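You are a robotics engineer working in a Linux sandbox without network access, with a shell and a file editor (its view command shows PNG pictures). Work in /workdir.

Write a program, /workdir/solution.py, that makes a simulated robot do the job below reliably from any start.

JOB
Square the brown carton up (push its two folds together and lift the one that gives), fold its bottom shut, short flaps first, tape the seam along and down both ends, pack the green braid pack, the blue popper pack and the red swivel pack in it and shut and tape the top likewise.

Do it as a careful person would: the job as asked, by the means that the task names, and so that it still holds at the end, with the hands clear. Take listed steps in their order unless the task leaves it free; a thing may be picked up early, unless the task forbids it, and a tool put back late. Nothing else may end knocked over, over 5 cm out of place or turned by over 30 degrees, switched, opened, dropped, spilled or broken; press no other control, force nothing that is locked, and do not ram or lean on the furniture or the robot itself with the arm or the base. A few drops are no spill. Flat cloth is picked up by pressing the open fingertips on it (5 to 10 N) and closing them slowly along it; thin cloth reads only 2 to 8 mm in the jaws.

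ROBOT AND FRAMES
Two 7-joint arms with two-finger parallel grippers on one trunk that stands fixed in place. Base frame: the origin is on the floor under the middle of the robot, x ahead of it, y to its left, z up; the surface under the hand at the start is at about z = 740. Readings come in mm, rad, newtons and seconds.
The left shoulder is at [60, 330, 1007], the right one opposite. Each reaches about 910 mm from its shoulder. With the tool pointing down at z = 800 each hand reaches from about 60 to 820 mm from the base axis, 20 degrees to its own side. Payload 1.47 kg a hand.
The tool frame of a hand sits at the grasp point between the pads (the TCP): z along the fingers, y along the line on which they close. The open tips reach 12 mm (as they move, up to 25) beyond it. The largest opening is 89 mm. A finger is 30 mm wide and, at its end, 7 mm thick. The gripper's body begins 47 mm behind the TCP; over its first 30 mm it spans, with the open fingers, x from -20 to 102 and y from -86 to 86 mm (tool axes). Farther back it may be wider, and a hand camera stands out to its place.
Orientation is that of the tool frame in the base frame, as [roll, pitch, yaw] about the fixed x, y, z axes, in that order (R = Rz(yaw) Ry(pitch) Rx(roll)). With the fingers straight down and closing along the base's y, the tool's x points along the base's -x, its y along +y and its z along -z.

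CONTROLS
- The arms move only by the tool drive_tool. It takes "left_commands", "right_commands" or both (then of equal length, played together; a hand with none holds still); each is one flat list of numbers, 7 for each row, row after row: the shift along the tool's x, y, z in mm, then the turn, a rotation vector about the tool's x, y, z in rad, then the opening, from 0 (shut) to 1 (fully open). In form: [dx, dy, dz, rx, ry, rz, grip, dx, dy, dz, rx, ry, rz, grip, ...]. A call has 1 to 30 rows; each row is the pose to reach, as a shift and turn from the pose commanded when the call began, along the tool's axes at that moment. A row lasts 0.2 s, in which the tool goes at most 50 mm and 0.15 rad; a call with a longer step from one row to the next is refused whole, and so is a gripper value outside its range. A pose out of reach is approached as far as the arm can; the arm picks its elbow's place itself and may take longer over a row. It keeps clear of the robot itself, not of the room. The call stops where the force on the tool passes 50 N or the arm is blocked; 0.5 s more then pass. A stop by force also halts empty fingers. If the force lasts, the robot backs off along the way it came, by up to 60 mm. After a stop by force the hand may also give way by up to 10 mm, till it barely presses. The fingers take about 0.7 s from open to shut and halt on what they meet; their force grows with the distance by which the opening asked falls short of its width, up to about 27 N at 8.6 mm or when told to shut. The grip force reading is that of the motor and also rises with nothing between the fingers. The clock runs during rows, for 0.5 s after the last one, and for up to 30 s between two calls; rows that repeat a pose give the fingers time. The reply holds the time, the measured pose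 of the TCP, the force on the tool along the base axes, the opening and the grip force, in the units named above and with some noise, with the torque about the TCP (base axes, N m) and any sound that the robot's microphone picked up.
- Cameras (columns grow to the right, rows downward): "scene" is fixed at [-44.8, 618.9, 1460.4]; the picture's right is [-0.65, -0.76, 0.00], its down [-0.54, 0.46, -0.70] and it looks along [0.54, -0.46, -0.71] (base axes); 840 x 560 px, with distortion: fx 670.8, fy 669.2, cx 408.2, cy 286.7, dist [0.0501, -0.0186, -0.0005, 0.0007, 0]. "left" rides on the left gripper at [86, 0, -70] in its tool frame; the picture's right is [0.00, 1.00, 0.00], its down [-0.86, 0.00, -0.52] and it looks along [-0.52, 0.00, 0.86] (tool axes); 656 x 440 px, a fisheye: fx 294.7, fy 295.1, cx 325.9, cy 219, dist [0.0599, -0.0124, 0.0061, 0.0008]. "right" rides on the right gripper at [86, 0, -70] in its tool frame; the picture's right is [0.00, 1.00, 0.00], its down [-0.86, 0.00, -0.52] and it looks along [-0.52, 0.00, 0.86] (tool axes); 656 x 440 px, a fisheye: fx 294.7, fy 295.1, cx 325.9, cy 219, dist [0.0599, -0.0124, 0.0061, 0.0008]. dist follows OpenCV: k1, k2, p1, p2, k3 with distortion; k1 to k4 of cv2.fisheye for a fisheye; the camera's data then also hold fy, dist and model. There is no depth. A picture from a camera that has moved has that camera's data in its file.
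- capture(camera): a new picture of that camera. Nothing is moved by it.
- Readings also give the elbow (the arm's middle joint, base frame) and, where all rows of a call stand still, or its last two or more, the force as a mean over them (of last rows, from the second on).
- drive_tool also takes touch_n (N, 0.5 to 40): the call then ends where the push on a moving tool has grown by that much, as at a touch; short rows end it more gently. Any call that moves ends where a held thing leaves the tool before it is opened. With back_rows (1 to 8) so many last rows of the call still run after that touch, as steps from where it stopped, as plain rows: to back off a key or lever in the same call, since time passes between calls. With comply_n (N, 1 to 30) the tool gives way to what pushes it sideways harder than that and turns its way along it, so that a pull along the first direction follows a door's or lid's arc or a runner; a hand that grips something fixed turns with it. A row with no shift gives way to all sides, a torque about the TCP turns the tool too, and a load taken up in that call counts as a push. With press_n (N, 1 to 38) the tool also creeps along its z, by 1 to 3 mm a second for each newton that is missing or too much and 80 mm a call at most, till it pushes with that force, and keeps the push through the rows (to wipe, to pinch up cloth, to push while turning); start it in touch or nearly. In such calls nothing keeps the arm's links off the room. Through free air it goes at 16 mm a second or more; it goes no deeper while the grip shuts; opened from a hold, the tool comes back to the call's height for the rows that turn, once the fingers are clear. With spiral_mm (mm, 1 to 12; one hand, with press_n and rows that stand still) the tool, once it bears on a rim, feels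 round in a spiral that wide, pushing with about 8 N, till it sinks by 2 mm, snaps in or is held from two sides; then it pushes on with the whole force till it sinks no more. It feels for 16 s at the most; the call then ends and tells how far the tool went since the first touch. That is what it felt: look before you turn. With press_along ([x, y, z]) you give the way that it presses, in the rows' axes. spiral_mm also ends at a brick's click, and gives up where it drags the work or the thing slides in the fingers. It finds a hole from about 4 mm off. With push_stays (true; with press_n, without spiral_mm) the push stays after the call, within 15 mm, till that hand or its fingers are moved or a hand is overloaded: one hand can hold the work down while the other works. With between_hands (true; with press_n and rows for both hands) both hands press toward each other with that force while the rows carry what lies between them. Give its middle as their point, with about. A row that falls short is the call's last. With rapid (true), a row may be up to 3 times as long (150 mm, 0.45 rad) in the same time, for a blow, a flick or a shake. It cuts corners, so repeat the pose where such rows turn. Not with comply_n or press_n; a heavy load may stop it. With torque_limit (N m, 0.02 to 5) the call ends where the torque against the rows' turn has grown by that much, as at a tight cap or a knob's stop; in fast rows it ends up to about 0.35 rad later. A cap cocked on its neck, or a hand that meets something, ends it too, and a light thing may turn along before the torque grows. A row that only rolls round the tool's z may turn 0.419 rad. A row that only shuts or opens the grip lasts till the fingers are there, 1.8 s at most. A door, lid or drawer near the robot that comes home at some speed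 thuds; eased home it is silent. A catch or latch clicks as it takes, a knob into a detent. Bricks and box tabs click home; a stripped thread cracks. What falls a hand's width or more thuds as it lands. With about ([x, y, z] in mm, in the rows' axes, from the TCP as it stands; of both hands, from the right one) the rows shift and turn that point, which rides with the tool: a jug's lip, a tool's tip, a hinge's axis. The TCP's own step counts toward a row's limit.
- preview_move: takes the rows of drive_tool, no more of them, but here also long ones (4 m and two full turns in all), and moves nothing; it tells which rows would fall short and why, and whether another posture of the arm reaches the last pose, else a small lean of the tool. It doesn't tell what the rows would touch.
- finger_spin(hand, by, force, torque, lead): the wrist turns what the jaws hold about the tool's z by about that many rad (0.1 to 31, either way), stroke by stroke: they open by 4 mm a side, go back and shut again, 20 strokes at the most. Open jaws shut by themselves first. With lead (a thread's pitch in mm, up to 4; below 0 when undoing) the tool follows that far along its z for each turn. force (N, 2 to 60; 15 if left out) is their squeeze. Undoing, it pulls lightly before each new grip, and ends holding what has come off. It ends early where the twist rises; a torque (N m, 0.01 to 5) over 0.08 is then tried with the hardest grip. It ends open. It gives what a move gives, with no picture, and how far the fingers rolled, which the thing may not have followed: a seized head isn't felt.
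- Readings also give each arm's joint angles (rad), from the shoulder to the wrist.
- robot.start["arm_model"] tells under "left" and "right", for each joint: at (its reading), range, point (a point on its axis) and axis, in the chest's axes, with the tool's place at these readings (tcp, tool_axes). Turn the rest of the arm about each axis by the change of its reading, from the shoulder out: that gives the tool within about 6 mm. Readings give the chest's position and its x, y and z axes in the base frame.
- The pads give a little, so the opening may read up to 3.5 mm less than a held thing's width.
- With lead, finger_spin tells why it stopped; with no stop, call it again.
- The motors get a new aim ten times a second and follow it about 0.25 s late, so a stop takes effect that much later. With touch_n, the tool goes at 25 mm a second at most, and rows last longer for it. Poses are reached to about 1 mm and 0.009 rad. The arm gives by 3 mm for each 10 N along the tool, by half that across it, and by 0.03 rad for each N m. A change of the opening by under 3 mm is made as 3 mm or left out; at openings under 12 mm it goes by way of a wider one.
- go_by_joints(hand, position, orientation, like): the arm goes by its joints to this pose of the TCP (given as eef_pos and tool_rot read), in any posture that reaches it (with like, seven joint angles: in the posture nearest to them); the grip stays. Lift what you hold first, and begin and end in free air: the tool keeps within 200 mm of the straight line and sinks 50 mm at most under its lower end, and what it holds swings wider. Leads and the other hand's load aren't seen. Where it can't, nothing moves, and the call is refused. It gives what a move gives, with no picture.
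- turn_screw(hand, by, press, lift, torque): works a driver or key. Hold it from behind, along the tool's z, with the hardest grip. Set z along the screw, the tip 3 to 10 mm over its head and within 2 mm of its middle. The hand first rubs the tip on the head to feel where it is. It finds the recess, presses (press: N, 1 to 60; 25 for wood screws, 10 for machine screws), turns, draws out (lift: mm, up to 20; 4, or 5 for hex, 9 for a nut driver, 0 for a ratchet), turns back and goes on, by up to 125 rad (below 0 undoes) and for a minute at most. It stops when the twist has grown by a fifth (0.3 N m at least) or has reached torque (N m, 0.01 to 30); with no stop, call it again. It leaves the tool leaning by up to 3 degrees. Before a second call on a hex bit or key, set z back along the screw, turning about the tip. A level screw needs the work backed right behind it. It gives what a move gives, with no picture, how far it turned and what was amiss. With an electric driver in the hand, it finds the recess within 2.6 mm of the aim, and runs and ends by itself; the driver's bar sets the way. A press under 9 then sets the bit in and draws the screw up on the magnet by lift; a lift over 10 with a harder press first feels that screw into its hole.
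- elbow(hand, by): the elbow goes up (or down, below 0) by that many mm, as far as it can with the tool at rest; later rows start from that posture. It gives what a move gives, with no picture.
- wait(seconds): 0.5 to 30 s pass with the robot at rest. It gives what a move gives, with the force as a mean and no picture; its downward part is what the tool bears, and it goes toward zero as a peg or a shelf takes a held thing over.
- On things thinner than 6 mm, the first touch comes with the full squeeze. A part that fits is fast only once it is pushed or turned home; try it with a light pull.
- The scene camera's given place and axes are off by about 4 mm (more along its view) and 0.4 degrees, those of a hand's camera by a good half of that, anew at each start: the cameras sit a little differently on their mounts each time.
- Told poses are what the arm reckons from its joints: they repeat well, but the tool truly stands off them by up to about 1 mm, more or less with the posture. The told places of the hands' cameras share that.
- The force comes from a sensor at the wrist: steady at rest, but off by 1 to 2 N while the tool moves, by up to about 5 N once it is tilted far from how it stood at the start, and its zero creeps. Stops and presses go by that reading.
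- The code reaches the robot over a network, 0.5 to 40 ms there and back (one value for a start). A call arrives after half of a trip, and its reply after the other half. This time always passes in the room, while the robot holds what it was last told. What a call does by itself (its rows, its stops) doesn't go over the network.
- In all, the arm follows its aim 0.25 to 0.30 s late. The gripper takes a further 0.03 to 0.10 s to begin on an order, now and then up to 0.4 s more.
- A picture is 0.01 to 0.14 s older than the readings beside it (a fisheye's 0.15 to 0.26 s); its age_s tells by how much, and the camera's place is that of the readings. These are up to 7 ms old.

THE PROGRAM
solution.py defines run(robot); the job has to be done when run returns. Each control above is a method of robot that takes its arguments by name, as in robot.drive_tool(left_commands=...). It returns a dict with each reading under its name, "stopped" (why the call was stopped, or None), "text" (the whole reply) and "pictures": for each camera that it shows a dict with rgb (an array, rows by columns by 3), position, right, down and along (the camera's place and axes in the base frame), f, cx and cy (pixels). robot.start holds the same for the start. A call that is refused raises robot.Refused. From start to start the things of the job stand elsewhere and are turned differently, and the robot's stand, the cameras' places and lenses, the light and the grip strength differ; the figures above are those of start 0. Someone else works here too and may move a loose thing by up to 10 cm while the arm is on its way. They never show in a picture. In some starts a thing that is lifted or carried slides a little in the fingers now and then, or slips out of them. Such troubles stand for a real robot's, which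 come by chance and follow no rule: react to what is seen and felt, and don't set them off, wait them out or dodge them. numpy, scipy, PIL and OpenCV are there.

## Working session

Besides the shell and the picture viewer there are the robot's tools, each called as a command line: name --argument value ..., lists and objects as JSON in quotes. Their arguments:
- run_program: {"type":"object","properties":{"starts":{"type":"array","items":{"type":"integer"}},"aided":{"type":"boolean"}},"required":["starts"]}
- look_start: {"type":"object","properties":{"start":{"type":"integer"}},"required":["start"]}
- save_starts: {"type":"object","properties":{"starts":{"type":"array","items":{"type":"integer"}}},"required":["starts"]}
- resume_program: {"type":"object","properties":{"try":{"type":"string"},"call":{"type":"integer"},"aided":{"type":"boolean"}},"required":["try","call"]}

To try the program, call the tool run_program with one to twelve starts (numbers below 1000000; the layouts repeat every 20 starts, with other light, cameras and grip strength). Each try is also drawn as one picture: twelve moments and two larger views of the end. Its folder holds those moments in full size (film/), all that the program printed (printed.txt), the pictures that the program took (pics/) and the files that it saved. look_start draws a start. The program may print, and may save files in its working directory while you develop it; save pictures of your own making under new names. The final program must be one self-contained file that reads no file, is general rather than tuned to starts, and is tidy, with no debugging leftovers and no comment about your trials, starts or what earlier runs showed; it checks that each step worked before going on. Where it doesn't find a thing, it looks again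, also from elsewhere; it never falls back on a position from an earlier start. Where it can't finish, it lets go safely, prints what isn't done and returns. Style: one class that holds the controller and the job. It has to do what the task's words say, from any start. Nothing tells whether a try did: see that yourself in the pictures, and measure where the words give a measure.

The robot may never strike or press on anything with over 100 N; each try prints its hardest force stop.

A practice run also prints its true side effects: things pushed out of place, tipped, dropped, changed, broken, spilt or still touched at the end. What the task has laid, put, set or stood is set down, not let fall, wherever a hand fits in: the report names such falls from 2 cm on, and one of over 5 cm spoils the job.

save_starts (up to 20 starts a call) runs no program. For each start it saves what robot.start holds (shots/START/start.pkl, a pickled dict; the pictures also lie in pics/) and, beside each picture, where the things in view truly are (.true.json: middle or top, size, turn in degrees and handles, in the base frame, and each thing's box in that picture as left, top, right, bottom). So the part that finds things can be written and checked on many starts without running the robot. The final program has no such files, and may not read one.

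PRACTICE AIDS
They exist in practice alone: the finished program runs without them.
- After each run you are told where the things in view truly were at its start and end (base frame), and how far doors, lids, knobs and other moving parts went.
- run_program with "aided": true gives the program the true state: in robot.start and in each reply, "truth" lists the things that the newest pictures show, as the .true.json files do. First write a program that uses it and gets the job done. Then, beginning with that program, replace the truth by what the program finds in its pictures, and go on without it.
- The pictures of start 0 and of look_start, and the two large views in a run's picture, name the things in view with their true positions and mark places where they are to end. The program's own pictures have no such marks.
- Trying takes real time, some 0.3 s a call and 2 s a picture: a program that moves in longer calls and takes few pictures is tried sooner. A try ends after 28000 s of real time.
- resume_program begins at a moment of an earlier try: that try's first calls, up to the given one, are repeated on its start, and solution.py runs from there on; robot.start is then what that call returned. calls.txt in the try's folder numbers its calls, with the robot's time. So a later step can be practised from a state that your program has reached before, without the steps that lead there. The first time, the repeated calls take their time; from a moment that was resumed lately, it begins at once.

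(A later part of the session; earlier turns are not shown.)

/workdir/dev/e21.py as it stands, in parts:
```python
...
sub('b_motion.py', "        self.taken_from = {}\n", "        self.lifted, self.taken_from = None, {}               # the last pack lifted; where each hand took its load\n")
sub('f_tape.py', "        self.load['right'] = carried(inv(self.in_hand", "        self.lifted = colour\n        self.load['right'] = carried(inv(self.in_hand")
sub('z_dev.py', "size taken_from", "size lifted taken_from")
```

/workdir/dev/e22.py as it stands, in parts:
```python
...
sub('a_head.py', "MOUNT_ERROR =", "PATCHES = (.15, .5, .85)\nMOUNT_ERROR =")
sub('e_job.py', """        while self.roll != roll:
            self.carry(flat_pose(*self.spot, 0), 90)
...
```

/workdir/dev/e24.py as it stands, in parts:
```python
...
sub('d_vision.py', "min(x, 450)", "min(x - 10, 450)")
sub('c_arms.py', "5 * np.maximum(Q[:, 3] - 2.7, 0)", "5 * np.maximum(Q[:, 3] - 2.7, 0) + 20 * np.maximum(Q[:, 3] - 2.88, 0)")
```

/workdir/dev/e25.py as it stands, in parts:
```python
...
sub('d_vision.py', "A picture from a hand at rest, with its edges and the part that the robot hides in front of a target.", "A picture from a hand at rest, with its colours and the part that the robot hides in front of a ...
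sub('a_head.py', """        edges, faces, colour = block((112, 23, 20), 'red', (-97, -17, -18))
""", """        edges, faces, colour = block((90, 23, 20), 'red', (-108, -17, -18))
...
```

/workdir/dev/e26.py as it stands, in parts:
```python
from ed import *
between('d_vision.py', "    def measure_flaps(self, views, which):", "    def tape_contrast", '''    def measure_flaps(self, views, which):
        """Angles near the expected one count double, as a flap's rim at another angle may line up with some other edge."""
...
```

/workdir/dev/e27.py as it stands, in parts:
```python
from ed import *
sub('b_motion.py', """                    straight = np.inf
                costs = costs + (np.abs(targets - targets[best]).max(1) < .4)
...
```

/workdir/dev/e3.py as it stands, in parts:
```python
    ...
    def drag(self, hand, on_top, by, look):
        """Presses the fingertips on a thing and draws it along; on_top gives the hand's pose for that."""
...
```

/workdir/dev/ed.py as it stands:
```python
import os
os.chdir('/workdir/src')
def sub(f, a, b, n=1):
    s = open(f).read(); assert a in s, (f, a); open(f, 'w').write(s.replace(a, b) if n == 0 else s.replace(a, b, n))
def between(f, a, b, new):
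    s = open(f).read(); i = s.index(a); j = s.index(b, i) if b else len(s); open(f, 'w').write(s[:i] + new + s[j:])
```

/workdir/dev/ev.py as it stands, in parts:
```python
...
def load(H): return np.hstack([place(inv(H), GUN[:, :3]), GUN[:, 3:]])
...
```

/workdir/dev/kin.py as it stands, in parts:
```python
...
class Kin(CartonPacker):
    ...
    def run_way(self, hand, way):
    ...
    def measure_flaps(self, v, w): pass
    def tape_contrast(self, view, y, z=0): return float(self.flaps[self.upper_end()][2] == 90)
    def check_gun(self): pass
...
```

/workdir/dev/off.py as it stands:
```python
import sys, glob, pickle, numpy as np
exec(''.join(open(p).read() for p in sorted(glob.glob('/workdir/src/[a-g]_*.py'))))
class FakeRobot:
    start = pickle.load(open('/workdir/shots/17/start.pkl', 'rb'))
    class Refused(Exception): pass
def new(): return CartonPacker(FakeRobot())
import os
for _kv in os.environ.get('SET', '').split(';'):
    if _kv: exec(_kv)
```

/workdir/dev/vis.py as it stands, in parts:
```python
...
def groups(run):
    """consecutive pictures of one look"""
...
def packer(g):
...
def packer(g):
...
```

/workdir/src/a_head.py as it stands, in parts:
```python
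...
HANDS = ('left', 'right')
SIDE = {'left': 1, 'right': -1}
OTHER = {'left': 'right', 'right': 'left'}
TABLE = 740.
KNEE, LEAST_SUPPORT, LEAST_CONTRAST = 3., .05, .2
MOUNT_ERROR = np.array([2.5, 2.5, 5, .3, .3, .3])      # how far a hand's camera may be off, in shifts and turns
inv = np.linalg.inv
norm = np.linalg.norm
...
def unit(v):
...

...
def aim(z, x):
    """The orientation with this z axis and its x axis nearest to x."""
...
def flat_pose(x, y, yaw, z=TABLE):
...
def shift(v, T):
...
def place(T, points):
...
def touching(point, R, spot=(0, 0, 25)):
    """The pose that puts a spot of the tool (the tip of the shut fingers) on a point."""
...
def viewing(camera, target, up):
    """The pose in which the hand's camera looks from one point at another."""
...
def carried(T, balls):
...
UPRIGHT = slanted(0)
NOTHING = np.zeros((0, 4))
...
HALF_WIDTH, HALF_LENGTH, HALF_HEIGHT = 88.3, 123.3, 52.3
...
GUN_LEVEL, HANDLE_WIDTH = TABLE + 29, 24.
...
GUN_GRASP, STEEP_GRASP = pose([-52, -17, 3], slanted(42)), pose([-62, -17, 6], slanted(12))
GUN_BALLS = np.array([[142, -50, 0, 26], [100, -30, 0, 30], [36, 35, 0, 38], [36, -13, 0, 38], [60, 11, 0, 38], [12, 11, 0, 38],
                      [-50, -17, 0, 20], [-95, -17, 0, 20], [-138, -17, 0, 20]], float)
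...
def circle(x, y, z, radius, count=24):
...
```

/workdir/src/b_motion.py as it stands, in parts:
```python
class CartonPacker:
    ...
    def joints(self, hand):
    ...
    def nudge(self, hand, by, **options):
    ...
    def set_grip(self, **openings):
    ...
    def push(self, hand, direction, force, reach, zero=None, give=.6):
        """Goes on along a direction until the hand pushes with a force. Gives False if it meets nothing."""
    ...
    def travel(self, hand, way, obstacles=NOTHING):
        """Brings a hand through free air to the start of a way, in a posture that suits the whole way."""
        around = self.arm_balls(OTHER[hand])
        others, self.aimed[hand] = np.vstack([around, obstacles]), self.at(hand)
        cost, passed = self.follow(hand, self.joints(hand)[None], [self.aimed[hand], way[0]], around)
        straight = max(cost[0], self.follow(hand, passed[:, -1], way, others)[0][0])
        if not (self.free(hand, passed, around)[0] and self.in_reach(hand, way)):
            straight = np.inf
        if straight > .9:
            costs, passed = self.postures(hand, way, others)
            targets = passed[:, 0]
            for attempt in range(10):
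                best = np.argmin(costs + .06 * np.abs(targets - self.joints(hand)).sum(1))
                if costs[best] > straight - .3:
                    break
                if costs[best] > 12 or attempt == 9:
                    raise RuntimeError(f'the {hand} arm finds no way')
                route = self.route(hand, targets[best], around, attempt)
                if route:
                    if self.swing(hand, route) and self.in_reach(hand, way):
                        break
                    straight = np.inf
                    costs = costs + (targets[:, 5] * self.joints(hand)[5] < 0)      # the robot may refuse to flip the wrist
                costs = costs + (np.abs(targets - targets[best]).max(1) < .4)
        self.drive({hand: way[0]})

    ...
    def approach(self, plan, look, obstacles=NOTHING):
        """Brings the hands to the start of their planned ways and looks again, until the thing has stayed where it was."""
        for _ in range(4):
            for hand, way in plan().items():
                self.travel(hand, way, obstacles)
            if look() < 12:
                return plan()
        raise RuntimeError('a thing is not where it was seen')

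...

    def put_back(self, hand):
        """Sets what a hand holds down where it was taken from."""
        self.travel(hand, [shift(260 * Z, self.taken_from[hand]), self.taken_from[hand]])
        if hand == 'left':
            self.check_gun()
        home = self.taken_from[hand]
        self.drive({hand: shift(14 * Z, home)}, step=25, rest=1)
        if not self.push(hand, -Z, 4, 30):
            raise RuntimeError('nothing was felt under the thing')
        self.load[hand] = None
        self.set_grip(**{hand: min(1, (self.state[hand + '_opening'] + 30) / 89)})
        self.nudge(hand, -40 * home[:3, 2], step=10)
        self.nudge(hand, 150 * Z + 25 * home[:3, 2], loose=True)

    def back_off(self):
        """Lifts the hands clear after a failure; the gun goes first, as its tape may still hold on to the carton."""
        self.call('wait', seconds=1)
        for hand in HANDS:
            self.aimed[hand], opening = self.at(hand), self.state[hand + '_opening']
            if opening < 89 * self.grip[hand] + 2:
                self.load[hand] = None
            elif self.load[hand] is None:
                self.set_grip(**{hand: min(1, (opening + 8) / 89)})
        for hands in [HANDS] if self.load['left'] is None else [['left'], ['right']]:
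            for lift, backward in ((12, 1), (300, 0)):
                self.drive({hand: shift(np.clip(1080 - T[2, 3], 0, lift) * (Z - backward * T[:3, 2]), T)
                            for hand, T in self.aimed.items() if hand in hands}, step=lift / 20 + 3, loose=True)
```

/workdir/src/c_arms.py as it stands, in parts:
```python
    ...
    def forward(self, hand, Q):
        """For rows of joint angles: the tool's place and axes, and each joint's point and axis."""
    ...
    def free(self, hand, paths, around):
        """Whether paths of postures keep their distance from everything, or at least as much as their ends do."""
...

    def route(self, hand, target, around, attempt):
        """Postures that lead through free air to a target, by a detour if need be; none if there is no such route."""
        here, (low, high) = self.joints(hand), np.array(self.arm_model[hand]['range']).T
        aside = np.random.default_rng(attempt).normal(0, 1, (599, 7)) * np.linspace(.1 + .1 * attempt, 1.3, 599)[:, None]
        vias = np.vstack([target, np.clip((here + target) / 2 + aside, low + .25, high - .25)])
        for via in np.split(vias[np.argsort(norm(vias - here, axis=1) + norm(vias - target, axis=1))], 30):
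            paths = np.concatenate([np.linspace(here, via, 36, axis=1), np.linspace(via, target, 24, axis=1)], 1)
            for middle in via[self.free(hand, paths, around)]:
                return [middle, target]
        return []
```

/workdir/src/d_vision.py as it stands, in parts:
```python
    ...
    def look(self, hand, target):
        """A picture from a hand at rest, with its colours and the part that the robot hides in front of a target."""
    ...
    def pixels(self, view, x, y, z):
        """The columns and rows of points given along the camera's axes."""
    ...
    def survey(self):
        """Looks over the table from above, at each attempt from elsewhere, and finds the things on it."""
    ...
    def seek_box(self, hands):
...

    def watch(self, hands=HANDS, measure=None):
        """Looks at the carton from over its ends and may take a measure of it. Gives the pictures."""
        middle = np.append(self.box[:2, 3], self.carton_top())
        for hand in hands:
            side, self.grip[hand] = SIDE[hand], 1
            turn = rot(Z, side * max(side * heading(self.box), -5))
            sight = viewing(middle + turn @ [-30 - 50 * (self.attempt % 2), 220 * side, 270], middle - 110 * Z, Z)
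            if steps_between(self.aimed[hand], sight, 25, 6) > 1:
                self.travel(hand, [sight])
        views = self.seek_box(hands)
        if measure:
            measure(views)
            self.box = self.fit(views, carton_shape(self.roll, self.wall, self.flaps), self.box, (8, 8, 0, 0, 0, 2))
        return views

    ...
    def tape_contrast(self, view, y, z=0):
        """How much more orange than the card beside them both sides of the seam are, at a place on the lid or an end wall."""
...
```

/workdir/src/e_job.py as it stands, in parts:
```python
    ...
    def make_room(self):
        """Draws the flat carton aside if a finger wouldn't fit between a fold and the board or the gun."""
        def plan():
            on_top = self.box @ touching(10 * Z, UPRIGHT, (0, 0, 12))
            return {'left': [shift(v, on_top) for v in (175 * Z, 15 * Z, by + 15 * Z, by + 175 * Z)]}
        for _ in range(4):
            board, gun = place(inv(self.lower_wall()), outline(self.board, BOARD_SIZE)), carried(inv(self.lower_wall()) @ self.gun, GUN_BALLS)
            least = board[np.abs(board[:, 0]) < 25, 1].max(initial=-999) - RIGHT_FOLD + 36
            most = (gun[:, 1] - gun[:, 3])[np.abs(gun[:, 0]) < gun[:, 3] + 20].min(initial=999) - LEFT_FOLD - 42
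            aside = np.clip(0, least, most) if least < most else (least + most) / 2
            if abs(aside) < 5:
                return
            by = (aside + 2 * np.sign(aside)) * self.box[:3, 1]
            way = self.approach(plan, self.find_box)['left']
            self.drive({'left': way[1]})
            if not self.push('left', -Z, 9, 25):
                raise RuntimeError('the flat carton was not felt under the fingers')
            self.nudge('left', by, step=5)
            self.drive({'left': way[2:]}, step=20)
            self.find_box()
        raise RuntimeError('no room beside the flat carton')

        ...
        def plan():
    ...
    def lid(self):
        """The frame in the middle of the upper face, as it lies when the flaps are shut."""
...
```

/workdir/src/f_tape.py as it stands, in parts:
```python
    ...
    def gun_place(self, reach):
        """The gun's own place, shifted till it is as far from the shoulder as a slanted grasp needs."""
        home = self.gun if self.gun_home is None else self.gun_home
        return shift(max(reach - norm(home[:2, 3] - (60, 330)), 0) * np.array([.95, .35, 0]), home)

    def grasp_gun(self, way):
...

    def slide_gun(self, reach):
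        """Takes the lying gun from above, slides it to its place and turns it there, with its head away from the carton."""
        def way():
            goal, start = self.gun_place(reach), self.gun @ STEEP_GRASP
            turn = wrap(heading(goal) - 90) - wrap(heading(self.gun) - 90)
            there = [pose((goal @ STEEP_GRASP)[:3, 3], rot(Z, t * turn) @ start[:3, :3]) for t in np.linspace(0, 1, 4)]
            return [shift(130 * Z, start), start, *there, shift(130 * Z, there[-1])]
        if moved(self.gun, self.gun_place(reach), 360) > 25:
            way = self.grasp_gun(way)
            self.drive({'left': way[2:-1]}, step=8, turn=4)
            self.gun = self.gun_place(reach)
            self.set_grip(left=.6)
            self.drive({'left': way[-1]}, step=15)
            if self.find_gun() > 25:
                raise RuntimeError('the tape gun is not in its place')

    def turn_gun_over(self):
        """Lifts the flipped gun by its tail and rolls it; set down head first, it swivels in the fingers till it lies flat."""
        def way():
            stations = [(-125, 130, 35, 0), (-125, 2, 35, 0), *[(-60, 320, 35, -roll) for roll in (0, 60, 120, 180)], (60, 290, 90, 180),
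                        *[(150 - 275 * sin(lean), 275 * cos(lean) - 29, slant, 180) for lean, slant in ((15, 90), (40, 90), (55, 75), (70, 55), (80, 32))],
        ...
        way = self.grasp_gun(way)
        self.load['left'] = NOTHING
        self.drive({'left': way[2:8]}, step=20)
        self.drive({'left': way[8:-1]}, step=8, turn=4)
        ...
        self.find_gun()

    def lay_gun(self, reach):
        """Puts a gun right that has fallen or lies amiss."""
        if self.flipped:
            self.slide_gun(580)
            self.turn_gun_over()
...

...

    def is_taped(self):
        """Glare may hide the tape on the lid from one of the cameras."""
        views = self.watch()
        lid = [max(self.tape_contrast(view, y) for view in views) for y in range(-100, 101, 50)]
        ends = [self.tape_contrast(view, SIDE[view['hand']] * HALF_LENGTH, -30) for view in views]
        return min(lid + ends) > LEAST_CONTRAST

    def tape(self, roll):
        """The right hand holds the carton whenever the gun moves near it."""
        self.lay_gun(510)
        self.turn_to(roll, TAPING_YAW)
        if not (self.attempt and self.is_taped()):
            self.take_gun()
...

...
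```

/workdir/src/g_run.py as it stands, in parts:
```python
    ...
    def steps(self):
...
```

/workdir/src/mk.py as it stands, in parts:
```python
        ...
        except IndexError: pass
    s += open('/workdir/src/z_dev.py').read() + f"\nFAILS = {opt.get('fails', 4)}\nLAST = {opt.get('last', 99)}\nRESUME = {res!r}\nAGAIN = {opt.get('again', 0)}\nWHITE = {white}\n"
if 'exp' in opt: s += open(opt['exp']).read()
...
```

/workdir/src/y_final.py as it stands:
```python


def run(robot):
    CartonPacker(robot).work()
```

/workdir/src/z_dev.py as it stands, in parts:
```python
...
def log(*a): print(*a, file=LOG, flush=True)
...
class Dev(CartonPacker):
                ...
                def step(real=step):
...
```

```bash
cd /workdir/dev; cat > k4.py <<'EOF'
from kin import *
class K(Kin):
    def track(self, qs, what):
        if self.load['left'] is None: return
        p, R = self.forward('left', qs)[:2]; c = p + R @ place(inv(self.gun_grasp), [20, 0, 0])
        self.tr.append((what, c))
    def swing(self, hand, route):
        if hand == 'left':
            q = [self.joints(hand), *route]; self.track(np.vstack([np.linspace(a, b, 20) for a, b in zip(q, q[1:])]), 'S')
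        return super().swing(hand, route)
    def drive(self, ways, **o):
        if 'left' in ways: self.track(self.run_way('left', np.reshape(ways['left'], (-1, 4, 4)))[0], 'd')
        return super().drive(ways, **o)
for s in map(int, sys.argv[1:]):
    p = K(s); p.tr = []
    for p.k, (name, step) in enumerate(p.steps()): step()
    f = lambda c: 'x%d..%d y%d..%d z%d' % (c[:, 0].min(), c[:, 0].max(), c[:, 1].min(), c[:, 1].max(), c[:, 2].max())
    print(s, 'edge', round(p.back[0] - 340), 'gun', p.gun_home[:2, 3].round(), 'drive', f(np.vstack([c for w, c in p.tr if w == 'd'])), '|', '; '.join(f(c) for w, c in p.tr if w == 'S'), flush=True)
EOF
export OMP_NUM_THREADS=1; timeout 550 python3 k4.py 0 3 7 15 18 & timeout 550 python3 k4.py 9 11 14 19 1; wait
```

```text
9 edge 291 gun [481. 441.] drive x344..593 y-82..466 z1186 | x512..571 y298..498 z1186; x435..565 y75..298 z1186; x571..695 y312..549 z1326; x509..571 y298..569 z1103; x435..564 y75..298 z1103; x553..656 y312..649 z1493
0 edge 274 gun [464. 608.] drive x344..593 y28..607 z1186 | x484..564 y409..608 z1186; x426..564 y187..409 z1291; x484..572 y424..627 z1153; x484..564 y409..607 z1103; x426..564 y186..409 z1243; x484..572 y424..614 z1070
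3 edge 256 gun [442. 426.] drive x330..579 y-82..472 z1186 | x419..550 y75..298 z1267; x470..572 y312..569 z1153; x421..692 y56..612 z1401; x558..646 y190..632 z1596
11 edge 386 gun [579. 576.] drive x402..651 y24..575 z1186 | x568..622 y405..688 z1186; x493..622 y183..405 z1186; x599..662 y420..579 z1153; x584..622 y405..575 z1103; x492..622 y183..405 z1263; x599..634 y420..591 z1070
7 edge 240 gun [465. 526.] drive x314..563 y-81..552 z1186 | x464..541 y299..581 z1186; x405..676 y76..299 z1386; x541..569 y314..552 z1153; x405..649 y76..299 z1240; x541..560 y314..552 z1090
14 edge 425 gun [625. 550.] drive x441..690 y-62..553 z1186 | x644..706 y318..553 z1186; x532..661 y96..318 z1188; x644..771 y333..673 z1250; x532..661 y96..318 z1103; x644..763 y333..656 z1182
15 edge 296 gun [486. 400.] drive x344..596 y-102..427 z1186 | x530..677 y228..427 z1427; x504..580 y278..533 z1103; x435..714 y42..661 z1438; x572..650 y174..619 z1601
19 edge 311 gun [501. 537.] drive x344..593 y-50..537 z1186 | x462..564 y330..600 z1186; x435..564 y107..330 z1254; x521..575 y345..540 z1153; x521..633 y330..671 z1197; x521..572 y345..537 z1070
18 edge 224 gun [414. 540.] drive x298..547 y-44..574 z1186 | x508..527 y336..605 z1186; x384..518 y114..336 z1269; x518..532 y351..595 z1153; x518..672 y336..668 z1127; x389..518 y114..336 z1172; x509..529 y351..591 z1070
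1 edge 297 gun [487. 437.] drive x344..593 y-82..461 z1186 | x541..681 y250..461 z1424; x509..573 y298..566 z1103; x435..564 y75..298 z1103; x572..654 y312..596 z1451
```

```bash
cd /workdir/dev; cp -r ../src ../src_bak52; cat > e28.py <<'EOF'
from ed import *
sub('b_motion.py', """                best = np.argmin(costs + .06 * np.abs(targets - self.joints(hand)).sum(1))
""", """                best = np.argmin(costs + .06 * np.abs(targets - self.joints(hand)).sum(1) + self.swung(hand, targets, targets) / 500)
""")
between('c_arms.py', "    def route(self, hand, target, around, attempt):", None, '''    def paths(self, hand, vias, targets):
        return np.concatenate([np.linspace(self.joints(hand), vias, 36, axis=1), np.linspace(vias, targets, 24, axis=1)], 1)

    def swung(self, hand, vias, targets):
        """How far a hand's load travels on each path."""
        if self.load[hand] is None or not len(self.load[hand]):
            return 0
        p, R = self.forward(hand, self.paths(hand, vias, targets)[:, ::5].reshape(-1, 7))[:2]
        return norm(np.diff((p + R @ self.load[hand][:, :3].mean(0)).reshape(len(vias), -1, 3), axis=1), axis=2).sum(1)

    def route(self, hand, target, around, attempt):
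        """Postures that lead through free air to a target, by a detour if need be; none if there is no such route."""
        here, (low, high) = self.joints(hand), np.array(self.arm_model[hand]['range']).T
        aside = np.random.default_rng(attempt).normal(0, 1, (599, 7)) * np.linspace(.1 + .1 * attempt, 1.3, 599)[:, None]
        vias = np.vstack([target, np.clip((here + target) / 2 + aside, low + .25, high - .25)])
        lengths = norm(vias - here, axis=1) + norm(vias - target, axis=1) + self.swung(hand, vias, target) / 200
        for via in np.split(vias[np.argsort(lengths)], 30):
            for middle in via[self.free(hand, self.paths(hand, via, target), around)]:
                return [middle, target]
        return []
''')
EOF
python3 e28.py; export OMP_NUM_THREADS=1; timeout 550 python3 k4.py 0 3 7 15 18 & timeout 550 python3 k4.py 9 11 14 19 1; wait
```

```text
0 edge 274 gun [464. 608.] drive x344..593 y28..607 z1186 | x484..564 y409..612 z1186; x434..564 y187..409 z1227; x484..572 y424..607 z1153; x484..564 y409..607 z1103; x435..564 y187..409 z1152; x484..572 y424..607 z1070
9 edge 291 gun [481. 441.] drive x344..593 y-82..466 z1186 | x542..578 y298..487 z1186; x435..564 y75..298 z1186; x563..586 y312..466 z1153; x514..571 y298..516 z1103; x435..564 y75..298 z1103; x561..578 y312..466 z1070
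11 edge 386 gun [579. 576.] drive x402..651 y24..575 z1186 | x599..649 y405..575 z1186; x493..622 y183..405 z1186; x599..645 y420..575 z1153; x599..631 y405..575 z1103; x473..622 y183..405 z1166; x599..630 y420..575 z1070
3 edge 256 gun [442. 426.] drive x330..579 y-82..472 z1186 | x421..550 y75..298 z1213; x551..582 y312..469 z1153; x421..550 y75..298 z1103; x549..577 y312..469 z1070
14 edge 425 gun [625. 550.] drive x441..690 y-62..553 z1186 | x644..682 y318..553 z1186; x532..661 y96..318 z1186; x644..686 y333..553 z1153; x532..661 y96..318 z1103; x644..682 y333..553 z1070
7 edge 240 gun [465. 526.] drive x314..563 y-81..552 z1186 | x491..541 y299..557 z1186; x405..534 y76..299 z1225; x500..542 y314..575 z1153; x405..585 y76..299 z1130; x522..545 y314..552 z1070
19 edge 311 gun [501. 537.] drive x344..593 y-50..537 z1186 | x521..564 y330..539 z1186; x433..564 y107..330 z1232; x521..572 y345..537 z1153; x521..586 y330..537 z1103; x435..748 y107..445 z1298; x521..572 y345..537 z1070
15 edge 296 gun [486. 400.] drive x344..596 y-102..427 z1186 | x564..594 y292..427 z1153; x559..607 y278..427 z1103; x435..564 y55..278 z1103; x560..583 y292..427 z1070
1 edge 297 gun [487. 437.] drive x344..593 y-82..461 z1186 | x563..589 y312..461 z1153; x514..573 y298..513 z1103; x435..564 y75..298 z1103; x562..579 y312..461 z1070
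18 edge 224 gun [414. 540.] drive x298..547 y-44..574 z1186 | x500..527 y336..582 z1186; x388..518 y114..336 z1216; x518..532 y351..595 z1153; x503..542 y336..596 z1139; x389..518 y114..336 z1110; x526..565 y351..636 z1070
```

```bash
cd /workdir/dev; export OMP_NUM_THREADS=1; python3 - <<'EOF'
from t10 import *
ims=[]
gs=[g for g in groups('52s23') if g[0]['tag']=='watch' and g[0]['step']=='taping the bottom' and len(g)==2]
gs=[gs[-1],gs[-2],[g for g in groups('52s37') if g[0]['tag']=='watch' and g[0]['step']=='taping the bottom' and len(g)==2][-1]]
for g in gs:
    p=packer(g); v=p.seek_box(HANDS)[0]
    P=place(p.lid(),[[x*s,HALF_LENGTH,z] for x in (5,11,42,50) for s in (-1,1) for z in (-24,-30,-36)]); u,w=p.pixels(v,*place(inv(v['camera']),P).T)
    c=np.array([u.mean(),w.mean()]).astype(int)-45
    t=np.clip((v['tint']@[1,0,-1]-.3)*200,0,255).astype(np.uint8)
    for im in (v['rgb'][...,::-1],np.dstack([t]*3)):
        im=cv2.resize(im[c[1]:c[1]+90,c[0]:c[0]+90],None,fx=4,fy=4,interpolation=cv2.INTER_CUBIC).copy()
        for a,b in zip(u,w): cv2.circle(im,(int((a-c[0]+.5)*4),int((b-c[1]+.5)*4)),1,(0,255,0),-1)
        ims.append(im)
cv2.imwrite('/workdir/tmp/a.png',np.vstack([np.hstack(ims[0::2]),np.hstack(ims[1::2])]))
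EOF
```

```text
(no output)
```

View /workdir/tmp/a.png

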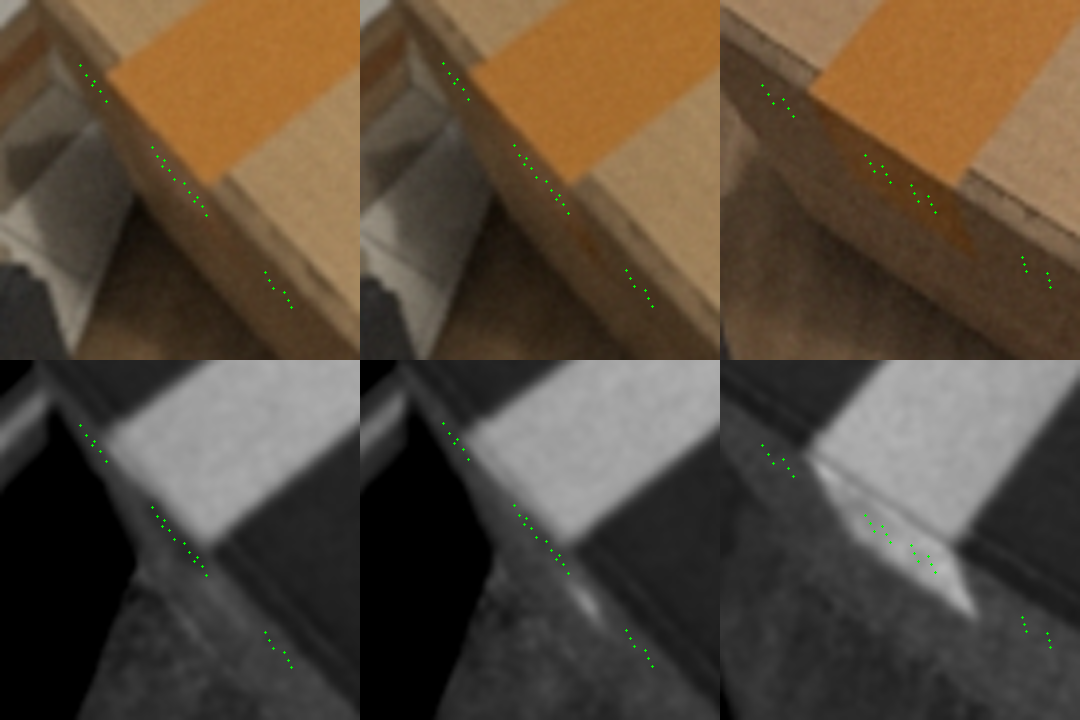

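```bash
cd /workdir/dev; cat > e29.py <<'EOF'
from ed import *
sub('c_arms.py', "        if self.load[hand] is None or not len(self.load[hand]):\n", "        if self.load[hand] is None:\n")
sub('f_tape.py', "        self.load['left'] = NOTHING\n", "        self.load['left'] = carried(inv(way[1]) @ self.gun, GUN_BALLS)\n")
sub('a_head.py', "TABLE = 740.\n", "TABLE, LEFT_SHOULDER = 740., np.array([60., 330.])\n")
sub('d_vision.py', "    def watch(self, hands=HANDS, measure=None):", "    def watch(self, hands=HANDS, measure=None, out=220, up=270):")
sub('d_vision.py', "220 * side, 270]", "out * side, up]")
sub('z_dev.py', "    def watch(self, hands=HANDS, measure=None):\n        views = super().watch(hands, measure)", "    def watch(self, *a, **k):\n        views = super().watch(*a, **k)")
between('f_tape.py', "    def is_taped(self):", "    def tape(self, roll):", '''    def is_taped(self):
        """Glare may hide the glossy tape from one place, so the hands may look again from lower down."""
        views = []
        for out, up in ((220, 270), (300, 190)):
            views += self.watch(out=out, up=up)
            lid = [max(self.tape_contrast(view, y) for view in views) for y in range(-100, 101, 50)]
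            ends = [max(self.tape_contrast(view, SIDE[hand] * HALF_LENGTH, -30) for view in views if view['hand'] == hand) for hand in HANDS]
            if min(lid + ends) > LEAST_CONTRAST:
                return True
        return False

''')
between('e_job.py', "        def plan():\n            on_top", "        for _ in range(4):\n            board", "")
between('e_job.py', "            by = (aside + 2", "        raise RuntimeError('no room beside the flat carton')", '''            by = (aside + 2 * np.sign(aside)) * self.box[:3, 1]
            self.drag(lambda: self.box @ touching(10 * Z, UPRIGHT, (0, 0, 12)), by, self.find_box)
''')
sub('b_motion.py', "    def put_back(self, hand):", '''    def drag(self, on_top, by, look):
        """Presses the left fingertips on top of a thing and draws it along the table."""
        way = self.approach(lambda: {'left': [shift(v, on_top()) for v in (160 * Z, 15 * Z, by + 15 * Z, by + 160 * Z)]}, look)['left']
        self.drive({'left': way[1]})
        if not self.push('left', -Z, 9, 25):
            raise RuntimeError('the thing was not felt under the fingers')
        self.nudge('left', by, step=5)
        self.drive({'left': way[2:]}, step=20)
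        look()

    def put_back(self, hand):''')
sub('f_tape.py', "norm(home[:2, 3] - (60, 330))", "norm(home[:2, 3] - LEFT_SHOULDER)")
sub('f_tape.py', "    def slide_gun(self, reach):", '''    def fetch_gun(self):
        """Draws a gun nearer that has fallen too far off for a grasp from above."""
        for _ in range(5):
            out = np.append((self.gun @ STEEP_GRASP)[:2, 3] - LEFT_SHOULDER, 0)
            if norm(out) < 640:
                return
            self.set_grip(left=0)
            self.drag(lambda: touching(place(self.gun, [20, -20, 29]), aim(unit(out) - Z, Z), (-15, 0, 25)), -80 * unit(out), self.find_gun)
        raise RuntimeError('the tape gun lies out of reach')

    def slide_gun(self, reach):''')
sub('f_tape.py', '''        if self.flipped:
            self.slide_gun(580)''', '''        self.fetch_gun()
        if self.flipped:
            self.slide_gun(580)''')
EOF
python3 e29.py; sed -i 's/    def tape_contrast(self, view, y, z=0): return float(self.flaps\[self.upper_end()\]\[2\] == 90)/    def tape_contrast(self, view, y, z=0): return float(self.flaps[self.upper_end()][2] == 90) * (z == 0 or self.at("left")[2, 3] < self.lid()[2, 3] + 125)/' kin.py; export OMP_NUM_THREADS=1; timeout 560 python3 kin.py 0 1 2 3 4 5 6 7 8 9 > /workdir/tmp/k1.txt & timeout 560 python3 kin.py 10 11 12 13 14 15 16 17 18 19 > /workdir/tmp/k2.txt; wait; cat /workdir/tmp/k[12].txt | cut -c1-330; cd ../src; ./mk.py dev fails=5 from=52s35:9 again=1; ls ../runs/052_start35/p*.pkl | tail -22 | head -4
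```

```text
0 | [450. 211.] | sw | 31 | 2:turn_to/carry right mast 8 | 4:turn_to/carry right mast 9 | 8:fold/fold_short_flaps left cost 3.4 | 9:grasp_gun/grasp left cost 2.9 | 9:watch/travel right j4 169 | 9:is_taped/watch right cost 5.3
1 | [450 100] | sw | 33 | 3:tape/lay_strip left cost 3.0 | 3:watch/travel right j4 170 | 3:is_taped/watch right cost 5.2 | 4:carry/set_grip right j4 170 | 8:fold/fold_short_flaps left cost 3.2 | 9:watch/travel right own -14 | 9:watch/travel right j4 175 | 9:is_taped/watch right cost 10.1
2 | [450. 106.] | sw | 34 | 3:watch/travel right j4 170 | 3:is_taped/watch right cost 5.0 | 4:carry/set_grip right j4 170 | 8:fold/fold_short_flaps left cost 3.2 | 9:watch/travel right own -12 | 9:watch/travel right j4 175 | 9:is_taped/watch right cost 10.0
3 | [436. 100.] | sw | 27 | 3:tape/lay_strip left cost 2.7 | 3:watch/travel right own -0 | 3:watch/travel right j4 172 | 3:is_taped/watch right cost 6.6 | 4:carry/set_grip right own -0 | 4:carry/set_grip right j4 172 | 8:fold/fold_short_flaps left cost 3.3 | 9:watch/travel right own -28 | 9:watch/travel right j4 178 | 9:is_taped
4 | [450.  89.] | sw | 31 | 3:tape/lay_strip left cost 2.7 | 3:watch/travel right j4 170 | 3:is_taped/watch right cost 5.4 | 4:carry/set_grip right j4 170 | 8:fold/fold_short_flaps left cost 3.2 | 9:tape/lay_strip left cost 2.5 | 9:watch/travel right own -17 | 9:watch/travel right j4 175 | 9:is_taped/watch right cost 10.1
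5 | [450.  93.] | sw | 33 | 3:tape/lay_strip left cost 3.0 | 3:watch/travel right j4 170 | 3:is_taped/watch right cost 5.3 | 4:carry/set_grip right j4 170 | 8:fold/fold_short_flaps left cost 3.2 | 9:watch/travel right own -16 | 9:watch/travel right j4 175 | 9:is_taped/watch right cost 10.1
6 | [440. 102.] | sw | 33 | 3:tape/lay_strip left cost 2.9 | 3:watch/travel right j4 172 | 3:is_taped/watch right cost 6.3 | 4:carry/set_grip right j4 172 | 8:fold/fold_short_flaps left cost 3.2 | 9:watch/travel right own -23 | 9:watch/travel right j4 177 | 9:is_taped/watch right cost 11.3
7 | [420. 101.] | sw | 30 | 3:tape/lay_strip left cost 2.8 | 3:watch/travel right own -11 | 3:watch/travel right j4 173 | 3:is_taped/watch right cost 8.0 | 4:carry/set_grip right own -11 | 4:carry/set_grip right j4 173 | 8:fold/fold_short_flaps left cost 3.3 | 9:tape/lay_strip left cost 2.7 | 9:is_taped/watch right NOWAY 14.0 [6
8 | [450. 138.] | sw | 28 | 3:watch/travel right j4 169 | 3:is_taped/watch right cost 3.8 | 4:carry/set_grip right j4 169 | 8:fold/fold_short_flaps left cost 3.2 | 9:watch/travel right j4 176 | 9:is_taped/watch right cost 9.5
9 | [450 100] | sw | 36 | 3:watch/travel right j4 170 | 3:is_taped/watch right cost 5.2 | 4:carry/set_grip right j4 170 | 8:fold/fold_short_flaps left cost 3.2 | 9:watch/travel right own -14 | 9:watch/travel right j4 175 | 9:is_taped/watch right cost 10.1
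10 | [435.  81.] | sw | 38 | 1:square/raise_walls left leaflet -1 | 3:tape/lay_strip left cost 2.6 | 3:watch/travel right own -4 | 3:watch/travel right j4 172 | 3:is_taped/watch right cost 6.8 | 4:carry/set_grip right own -4 | 4:carry/set_grip right j4 172 | 8:fold/fold_short_flaps left cost 3.2 | 9:turn_to/carry right j4 169 | 
11 | [508. 207.] | sw | 31 | 3:grasp_gun/grasp left cost 3.6 | 8:fold/fold_short_flaps left cost 3.2 | 9:grasp_gun/grasp left cost 3.6
12 | [401. 100.] | sw | 37 | 3:watch/travel right own -22 | 3:watch/travel right j4 175 | 3:is_taped/watch right cost 9.9 | 4:carry/set_grip right own -22 | 4:carry/set_grip right j4 175 | 4:turn_to/carry left cost 3.3 | 4:turn_to/carry left j4 168 | 8:fold/fold_short_flaps left cost 3.2 | 9:is_taped/watch right NOWAY 32.7 [54, 
13 | [450 100] | sw | 32 | 3:tape/lay_strip left cost 3.0 | 3:watch/travel right j4 170 | 3:is_taped/watch right cost 5.2 | 4:carry/set_grip right j4 170 | 8:fold/fold_short_flaps left cost 3.2 | 9:watch/travel right own -14 | 9:watch/travel right j4 175 | 9:is_taped/watch right cost 10.1
14 | [547. 120.] | sw | 29 | 8:fold/fold_short_flaps left cost 3.2
15 | [450.  80.] | sw | 36 | 1:square/raise_walls left OOR 0.04 [-106, 10, 126, 118, -9, 69, 24] | 3:tape/lay_strip left cost 2.8 | 3:watch/travel right j4 170 | 3:is_taped/watch right cost 5.3 | 4:carry/set_grip right j4 170 | 8:fold/fold_short_flaps left cost 3.2 | 9:tape/lay_strip left cost 2.9 | 9:watch/travel right own -18 
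16 | [461. 100.] | sw | 36 | 3:watch/travel right j4 168 | 3:is_taped/watch right cost 3.7 | 4:carry/set_grip right j4 168 | 8:fold/fold_short_flaps left cost 3.2 | 9:watch/travel right own -3 | 9:watch/travel right j4 174 | 9:is_taped/watch right cost 8.4
17 | [450 100] | sw | 36 | 3:tape/lay_strip left cost 2.8 | 3:watch/travel right j4 170 | 3:is_taped/watch right cost 5.2 | 4:carry/set_grip right j4 170 | 8:fold/fold_short_flaps left cost 3.2 | 9:watch/travel right own -14 | 9:watch/travel right j4 175 | 9:is_taped/watch right cost 10.1
18 | [404. 138.] | sw | 35 | 3:watch/travel right own -4 | 3:watch/travel right j4 173 | 3:is_taped/watch right cost 7.2 | 4:carry/set_grip right own -4 | 4:carry/set_grip right j4 173 | 8:fold/fold_short_flaps left cost 3.2 | 9:tape/lay_strip left cost 2.5 | 9:is_taped/watch right NOWAY 27.9 [61, 21, -10, 181, -3, -95, 2] [61, 
19 | [450. 132.] | sw | 31 | 3:watch/travel right j4 170 | 3:is_taped/watch right cost 4.7 | 4:carry/set_grip right j4 170 | 8:fold/fold_short_flaps left cost 3.2 | 9:watch/travel right own -1 | 9:watch/travel right j4 175 | 9:is_taped/watch right cost 9.5
resume 052_start35 call 628
../runs/052_start35/p111_right_find_box.pkl
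../runs/052_start35/p112_left_check_gun.pkl
../runs/052_start35/p113_right_survey.pkl
../runs/052_start35/p114_right_survey.pkl
```

```bash
cd /workdir/dev; cat > e30.py <<'EOF'
from ed import *
sub('d_vision.py', "    def watch(self, hands=HANDS, measure=None, out=220, up=270):", "    def watch(self, hands=HANDS, measure=None, low=False):")
sub('d_vision.py', """            sight = viewing(middle + turn @ [-30 - 50 * (self.attempt % 2), out * side, up], middle - 110 * Z, Z)
""", """            stand = [0, 300 * side, 190] if low else turn @ [-30 - 50 * (self.attempt % 2), 220 * side, 270]
            sight = viewing(middle + stand, middle - 110 * Z, Z)
""")
sub('f_tape.py', """        for out, up in ((220, 270), (300, 190)):
            views += self.watch(out=out, up=up)
""", """        for low in (False, True):
            views += self.watch(low=low)
""")
EOF
python3 e30.py; export OMP_NUM_THREADS=1; timeout 560 python3 kin.py 0 3 7 12 > /workdir/tmp/k1.txt & timeout 560 python3 kin.py 10 14 15 18 > /workdir/tmp/k2.txt; wait; cat /workdir/tmp/k[12].txt | sed 's/| 8:fold\/fold_short_flaps left cost 3..//' | cut -c1-330; cd ../src; ./mk.py dev fails=5 pic=52s35:112 call=760 k=9 again=1
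```

```text
0 | [450. 211.] | sw | 29 | 2:turn_to/carry right mast 8 | 4:turn_to/carry right mast 9  | 9:grasp_gun/grasp left cost 2.9
3 | [436. 100.] | sw | 27 | 3:tape/lay_strip left cost 2.7 
7 | [420. 101.] | sw | 31 | 3:tape/lay_strip left cost 2.8  | 9:tape/lay_strip left cost 2.7
12 | [401. 100.] | sw | 37 | 4:turn_to/carry left cost 3.3 | 4:turn_to/carry left j4 168 
10 | [435.  81.] | sw | 38 | 1:square/raise_walls left leaflet -1 | 3:tape/lay_strip left cost 2.6  | 9:turn_to/carry right j4 169
14 | [547. 120.] | sw | 28 
15 | [450.  80.] | sw | 36 | 1:square/raise_walls left OOR 0.04 [-106, 10, 126, 118, -9, 69, 24] | 3:tape/lay_strip left cost 2.8  | 9:tape/lay_strip left cost 2.9
18 | [404. 138.] | sw | 34 | 4:turn_to/carry right mast 10  | 9:tape/lay_strip left cost 2.5
resume 052_start35 call 760
```

```bash
cd /workdir/src; cat > ../dev/x3.py <<'EOF'

_w = Dev.watch; _t = Dev.tape_contrast
def watch(self, *a, **k):
    views = _w(self, *a, **k)
    for v in views: v['low'] = k.get('low')
    return views
Dev.watch = watch
Dev.tape_contrast = lambda self, view, y, z=0: _t(self, view, y, z) * (z == 0 or bool(view['low']))
EOF
./mk.py dev fails=5 pic=52s35:112 call=760 k=9 again=1 exp=../dev/x3.py
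```

```text
resume 052_start35 call 760
```

resume_program --try "052_start35" --call 760 --aided true

```text
start 35: the program ran to its end; ended at 1443 s after 101 calls; force stops 0; side effects: tape gun on the floor; picture: runs/053_start35/film.png
truly, at the start (base frame, mm): brown carton middle [486.0, 145.0, 742.0], turned -90.0 degrees; green braid pack middle [510.0, -227.0, 769.0], turned 8.0 degrees; brown carton inside top [442.0, 145.0, 828.0], turned -90.0 degrees; blue popper pack middle [522.0, -316.0, 770.0], turned 8.0 degrees; red swivel pack middle [534.0, -405.0, 767.0], turned 8.0 degrees; brown carton left wall middle [486.0, 181.0, 749.0], turned to 2.0 degrees (shut 90.0, open 0.0); brown carton left bottom flap middle [396.0, 181.0, 749.0], turned to 0.0 degrees (shut 90.0, open 0.0); brown carton front bottom flap middle [393.0, 146.0, 742.0], turned to 0.0 degrees (shut 90.0, open 0.0); brown carton left top flap middle [576.0, 181.0, 749.0], turned to 0.0 degrees (shut 90.0, open 0.0); brown carton front top flap middle [580.0, 145.0, 742.0], turned to 0.0 degrees (shut 90.0, open 0.0); brown carton back wall middle [486.0, -24.0, 752.0], turned to 178.0 degrees (shut 90.0, open 0.0); brown carton back bottom flap middle [393.0, -24.0, 752.0], turned to 0.0 degrees (shut 90.0, open 0.0); brown carton right bottom flap middle [396.0, -60.0, 745.0], turned to -0.0 degrees (shut 90.0, open 0.0); brown carton back top flap middle [580.0, -24.0, 752.0], turned to 0.0 degrees (shut 90.0, open 0.0); order board middle [522.0, -316.0, 747.0], turned 8.0 degrees; red tape gun middle [524.0, 395.0, 769.0], turned 17.0 degrees
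truly, at the end (base frame, mm): brown carton middle [526.0, 41.0, 792.0], turned -120.0 degrees; brown carton left top flap middle [490.0, 152.0, 839.0], turned to 90.0 degrees (shut 90.0, open 0.0); brown carton right top flap middle [411.0, 17.0, 839.0], turned to 90.0 degrees (shut 90.0, open 0.0)
truly, parts that move: brown carton left wall turns from 90 (shut) to 0 (open) degrees: 2 at the start, 2 to 134.6 on the way, 89.7 at the end; brown carton left bottom flap turns from 90 (shut) to 0 (open) degrees: 0 at the start, 0 to 124.2 on the way, 89.7 at the end; brown carton front bottom flap turns from 90 (shut) to 0 (open) degrees: 0 at the start, -1.8 to 90.3 on the way, 90 at the end; brown carton left top flap turns from 90 (shut) to 0 (open) degrees: 0 at the start, 0 to 123.7 on the way, 90 at the end; brown carton front top flap turns from 90 (shut) to 0 (open) degrees: 0 at the start, -1.5 to 90.4 on the way, 90.3 at the end; brown carton back wall turns from 90 (shut) to 0 (open) degrees: 178 at the start, 45.4 to 178 on the way, 90.3 at the end; brown carton back bottom flap turns from 90 (shut) to 0 (open) degrees: 0 at the start, 0 to 90.3 on the way, 90 at the end; brown carton right bottom flap turns from 90 (shut) to 0 (open) degrees: -0 at the start, -0 to 122.7 on the way, 89.7 at the end
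FAILED taping the top call 760 resumed
FAILED taping the top call 793 the tape gun is not found
FAILED taping the top call 810 the tape gun is not found
FAILED taping the top call 827 the tape gun is not found
FAILED taping the top call 844 the tape gun is not found
FAILED taping the top call 861 the tape gun is not found
STOPPED
```

```bash
cd /workdir; grep -n -m3 -B40 "FAILED.*not found" runs/053_start35/log.txt | head -42 | cut -c1-170 | sed 's/^[0-9]*-//'
```

```text
== 9 taping the top call 760
FAILED taping the top resumed
761 1321s wa let_go/back_off:432 L[702, 609, 1239] f[0.1, 0.5, -0.5] o0 R[476, -7, 870] f[-2.6, -2.9, 20.4] o60 <w90 ?,90,90,90 [526, 41, 792] -30/90> heard: thud
762 1322s dr back_off/set_grip:303 R[475, -6, 867] f[-2.4, -0.6, 14.1] o71  
763 1323s dr let_go/back_off:441 L[702, 609, 1239] f[0.1, 0.5, -0.5] o0 R[476, -12, 870] f[-0.8, -0.5, -1.4] o68  stopped in row 5 (right hand): the held thing left the
764 1325s dr let_go/back_off:441 L[703, 609, 1239] f[0.1, 0.6, -0.5] o0 R[480, -12, 892] f[-0.6, -0.5, -1.5] o68  
765 1328s dr let_go/back_off:441 L[703, 609, 1239] f[0.0, 0.7, -0.5] o0 R[479, -11, 1081] f[-0.6, -0.4, -1.4] o68  
766 1329s dr survey/survey:772 R[480, -12, 1119] f[-0.5, -0.9, -1.3] o68  
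   route right 0 2 [-31, 37, 84, 79, -9, 90, 101] [7, -55, 15, 150, -4, 40, 23] 0.1s
771 1334s dr travel/travel:351 R[411, -209, 1139] f[0.3, -0.6, 1.0] o89  
774 1336s dr travel/travel:351 R[446, -199, 1196] f[0.3, -0.3, 1.0] o89 <w90 90,90,90,90 [526, 41, 792] -30/90> 
776 1337s dr survey/survey:772 L[702, 608, 1239] f[-0.3, 0.7, -0.6] o0  
   route left 0 2 [110, -61, -67, 77, 75, -48, 23] [3, -60, -8, 153, -7, 40, 0] 0.0s
782 1342s dr travel/travel:351 L[411, 359, 1140] f[-0.7, 0.9, -0.5] o88  
785 1345s dr travel/travel:351 L[446, 349, 1195] f[0.2, 0.6, -0.1] o89  
   seek carton 0 [450, 86, 740] -30 sup 0.198 err -1.4 1.0 0.0 -0.2
   seek tape gun 4 [395, 618, 769] -7 sup 0.122 
   sizes {'green': (85, 52, 30), 'blue': (135, 42, 32), 'red': (72, 48, 26)}
787 1356s dr grasp_gun/set_grip:303 L[445, 350, 1195] f[0.0, 0.8, 0.0] o54  
   route left 0 2 [8, -41, -10, 127, -1, 60, 1] [-20, -18, -30, 146, 2, 43, -57] 0.0s
792 1361s dr travel/travel:351 L[330, 608, 905] f[0.0, 0.8, 0.2] o54  
   not found tape gun
23:FAILED taping the top the tape gun is not found
794 1364s wa let_go/back_off:432 L[330, 608, 905] f[0.2, 0.9, 0.2] o54 R[446, -199, 1195] f[0.3, -0.8, 0.5] o89  
795 1366s dr let_go/back_off:441 L[329, 609, 929] f[0.0, 1.1, 0.0] o54 R[446, -199, 1195] f[0.2, -0.8, 0.6] o89  
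796 1369s dr let_go/back_off:441 L[328, 608, 1080] f[0.2, 1.0, 0.3] o54 R[446, -199, 1195] f[0.1, -0.9, 0.5] o89  
797 1370s dr survey/survey:772 R[446, -199, 1195] f[0.2, -1.0, 0.4] o89  
799 1371s dr travel/travel:351 R[459, -210, 1143] f[0.3, -0.9, 1.3] o89  
802 1373s dr travel/travel:351 R[446, -247, 1196] f[0.6, -0.6, 0.9] o89  
804 1374s dr survey/survey:772 L[328, 608, 1120] f[0.2, 0.9, 0.2] o54  
806 1377s dr travel/travel:351 L[459, 360, 1139] f[0.0, 0.5, 0.1] o89  
809 1378s dr travel/travel:351 L[446, 398, 1198] f[0.0, 1.2, 0.4] o89  
   seek carton 0 [450, 86, 740] -31 sup 0.207 err -1.8 0.5 0.0 -0.5
   not found tape gun
35:FAILED taping the top the tape gun is not found
811 1391s wa let_go/back_off:432 L[446, 398, 1197] f[0.1, 0.9, -0.1] o89 R[446, -247, 1196] f[0.1, -0.7, 0.5] o89  
812 1391s dr let_go/back_off:441 L[446, 398, 1197] f[0.2, 0.9, 0.1] o89 R[446, -247, 1196] f[0.2, -0.7, 0.6] o89  
813 1392s dr let_go/back_off:441 L[446, 398, 1197] f[0.2, 1.0, 0.0] o89 R[446, -247, 1196] f[0.1, -0.8, 0.7] o89  
814 1393s dr survey/survey:772 R[446, -247, 1196] f[0.1, -0.7, 0.5] o89  
816 1394s dr travel/travel:351 R[363, -211, 1139] f[0.2, -0.9, 1.6] o89  
819 1396s dr travel/travel:351 R[447, -149, 1194] f[0.2, -0.6, 1.2] o89  
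821 1397s dr survey/survey:772 L[446, 398, 1197] f[0.2, 0.9, 0.1] o89  
```

View /workdir/runs/053_start35/film.png

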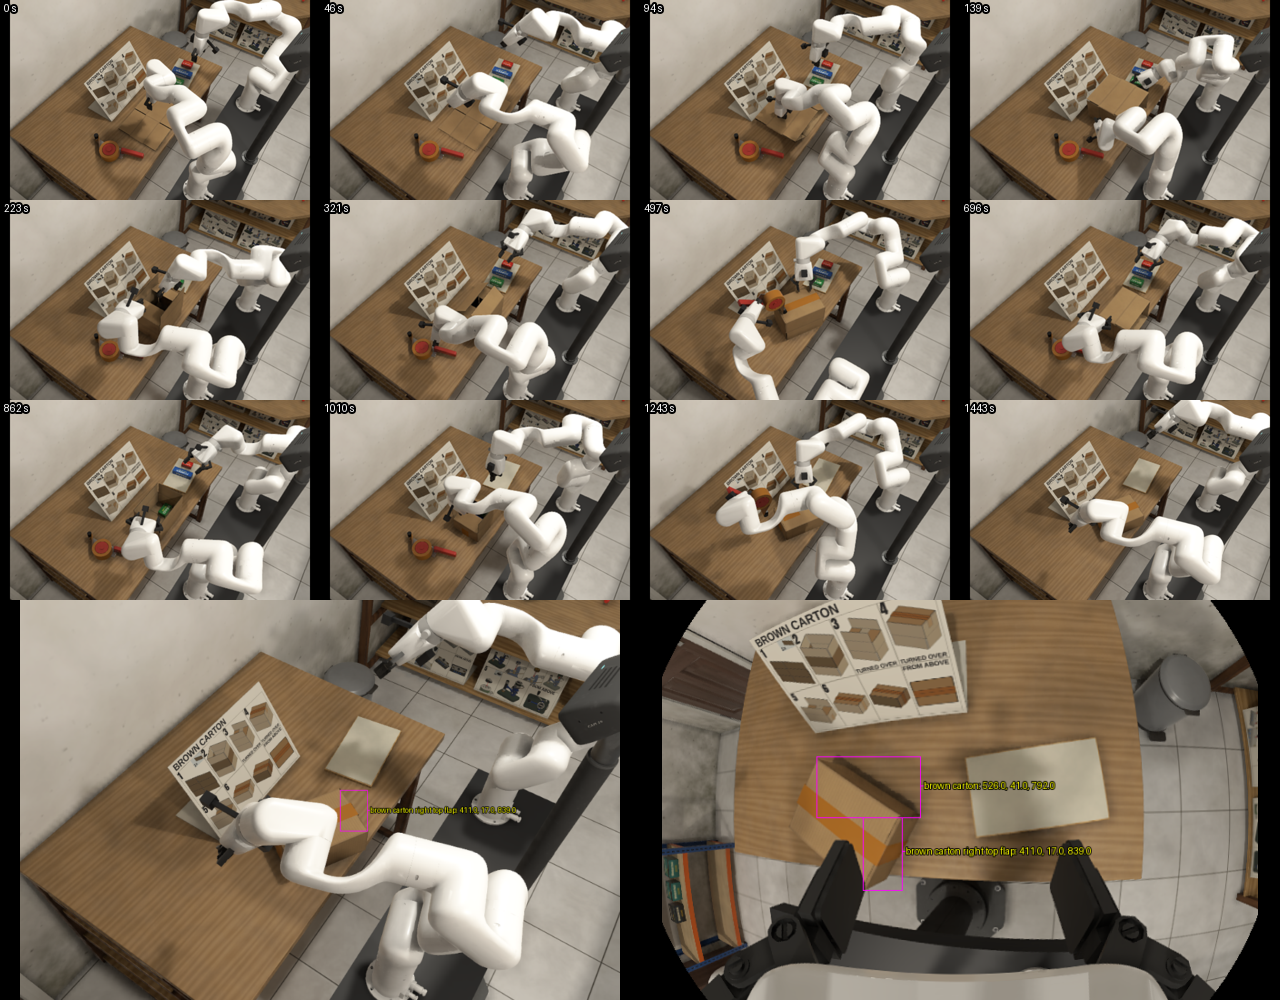

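```bash
cd /workdir/src; cat > ../dev/x4.py <<'EOF'

def work(self):
    self.survey()
    self.set_grip(left=.6)
    goal = flat_pose(850, 450, 45, GUN_LEVEL)
    def way():
        a, b = self.gun @ GUN_GRASP, goal @ GUN_GRASP
        return [shift(130 * Z, a), a, b, shift(100 * Z, b)]
    w = self.grasp_gun(way)
    self.drive({'left': w[2]}, step=8, turn=4)
    self.set_grip(left=.6)
    self.drive({'left': w[3]}, step=15, loose=True)
    self.attempt = 1
    self.survey()
    log('== fetch')
    self.lay_gun(0)
    print('done')
Dev.work = work
EOF
./mk.py dev fails=5 exp=../dev/x4.py
```

```text
(no output)
```

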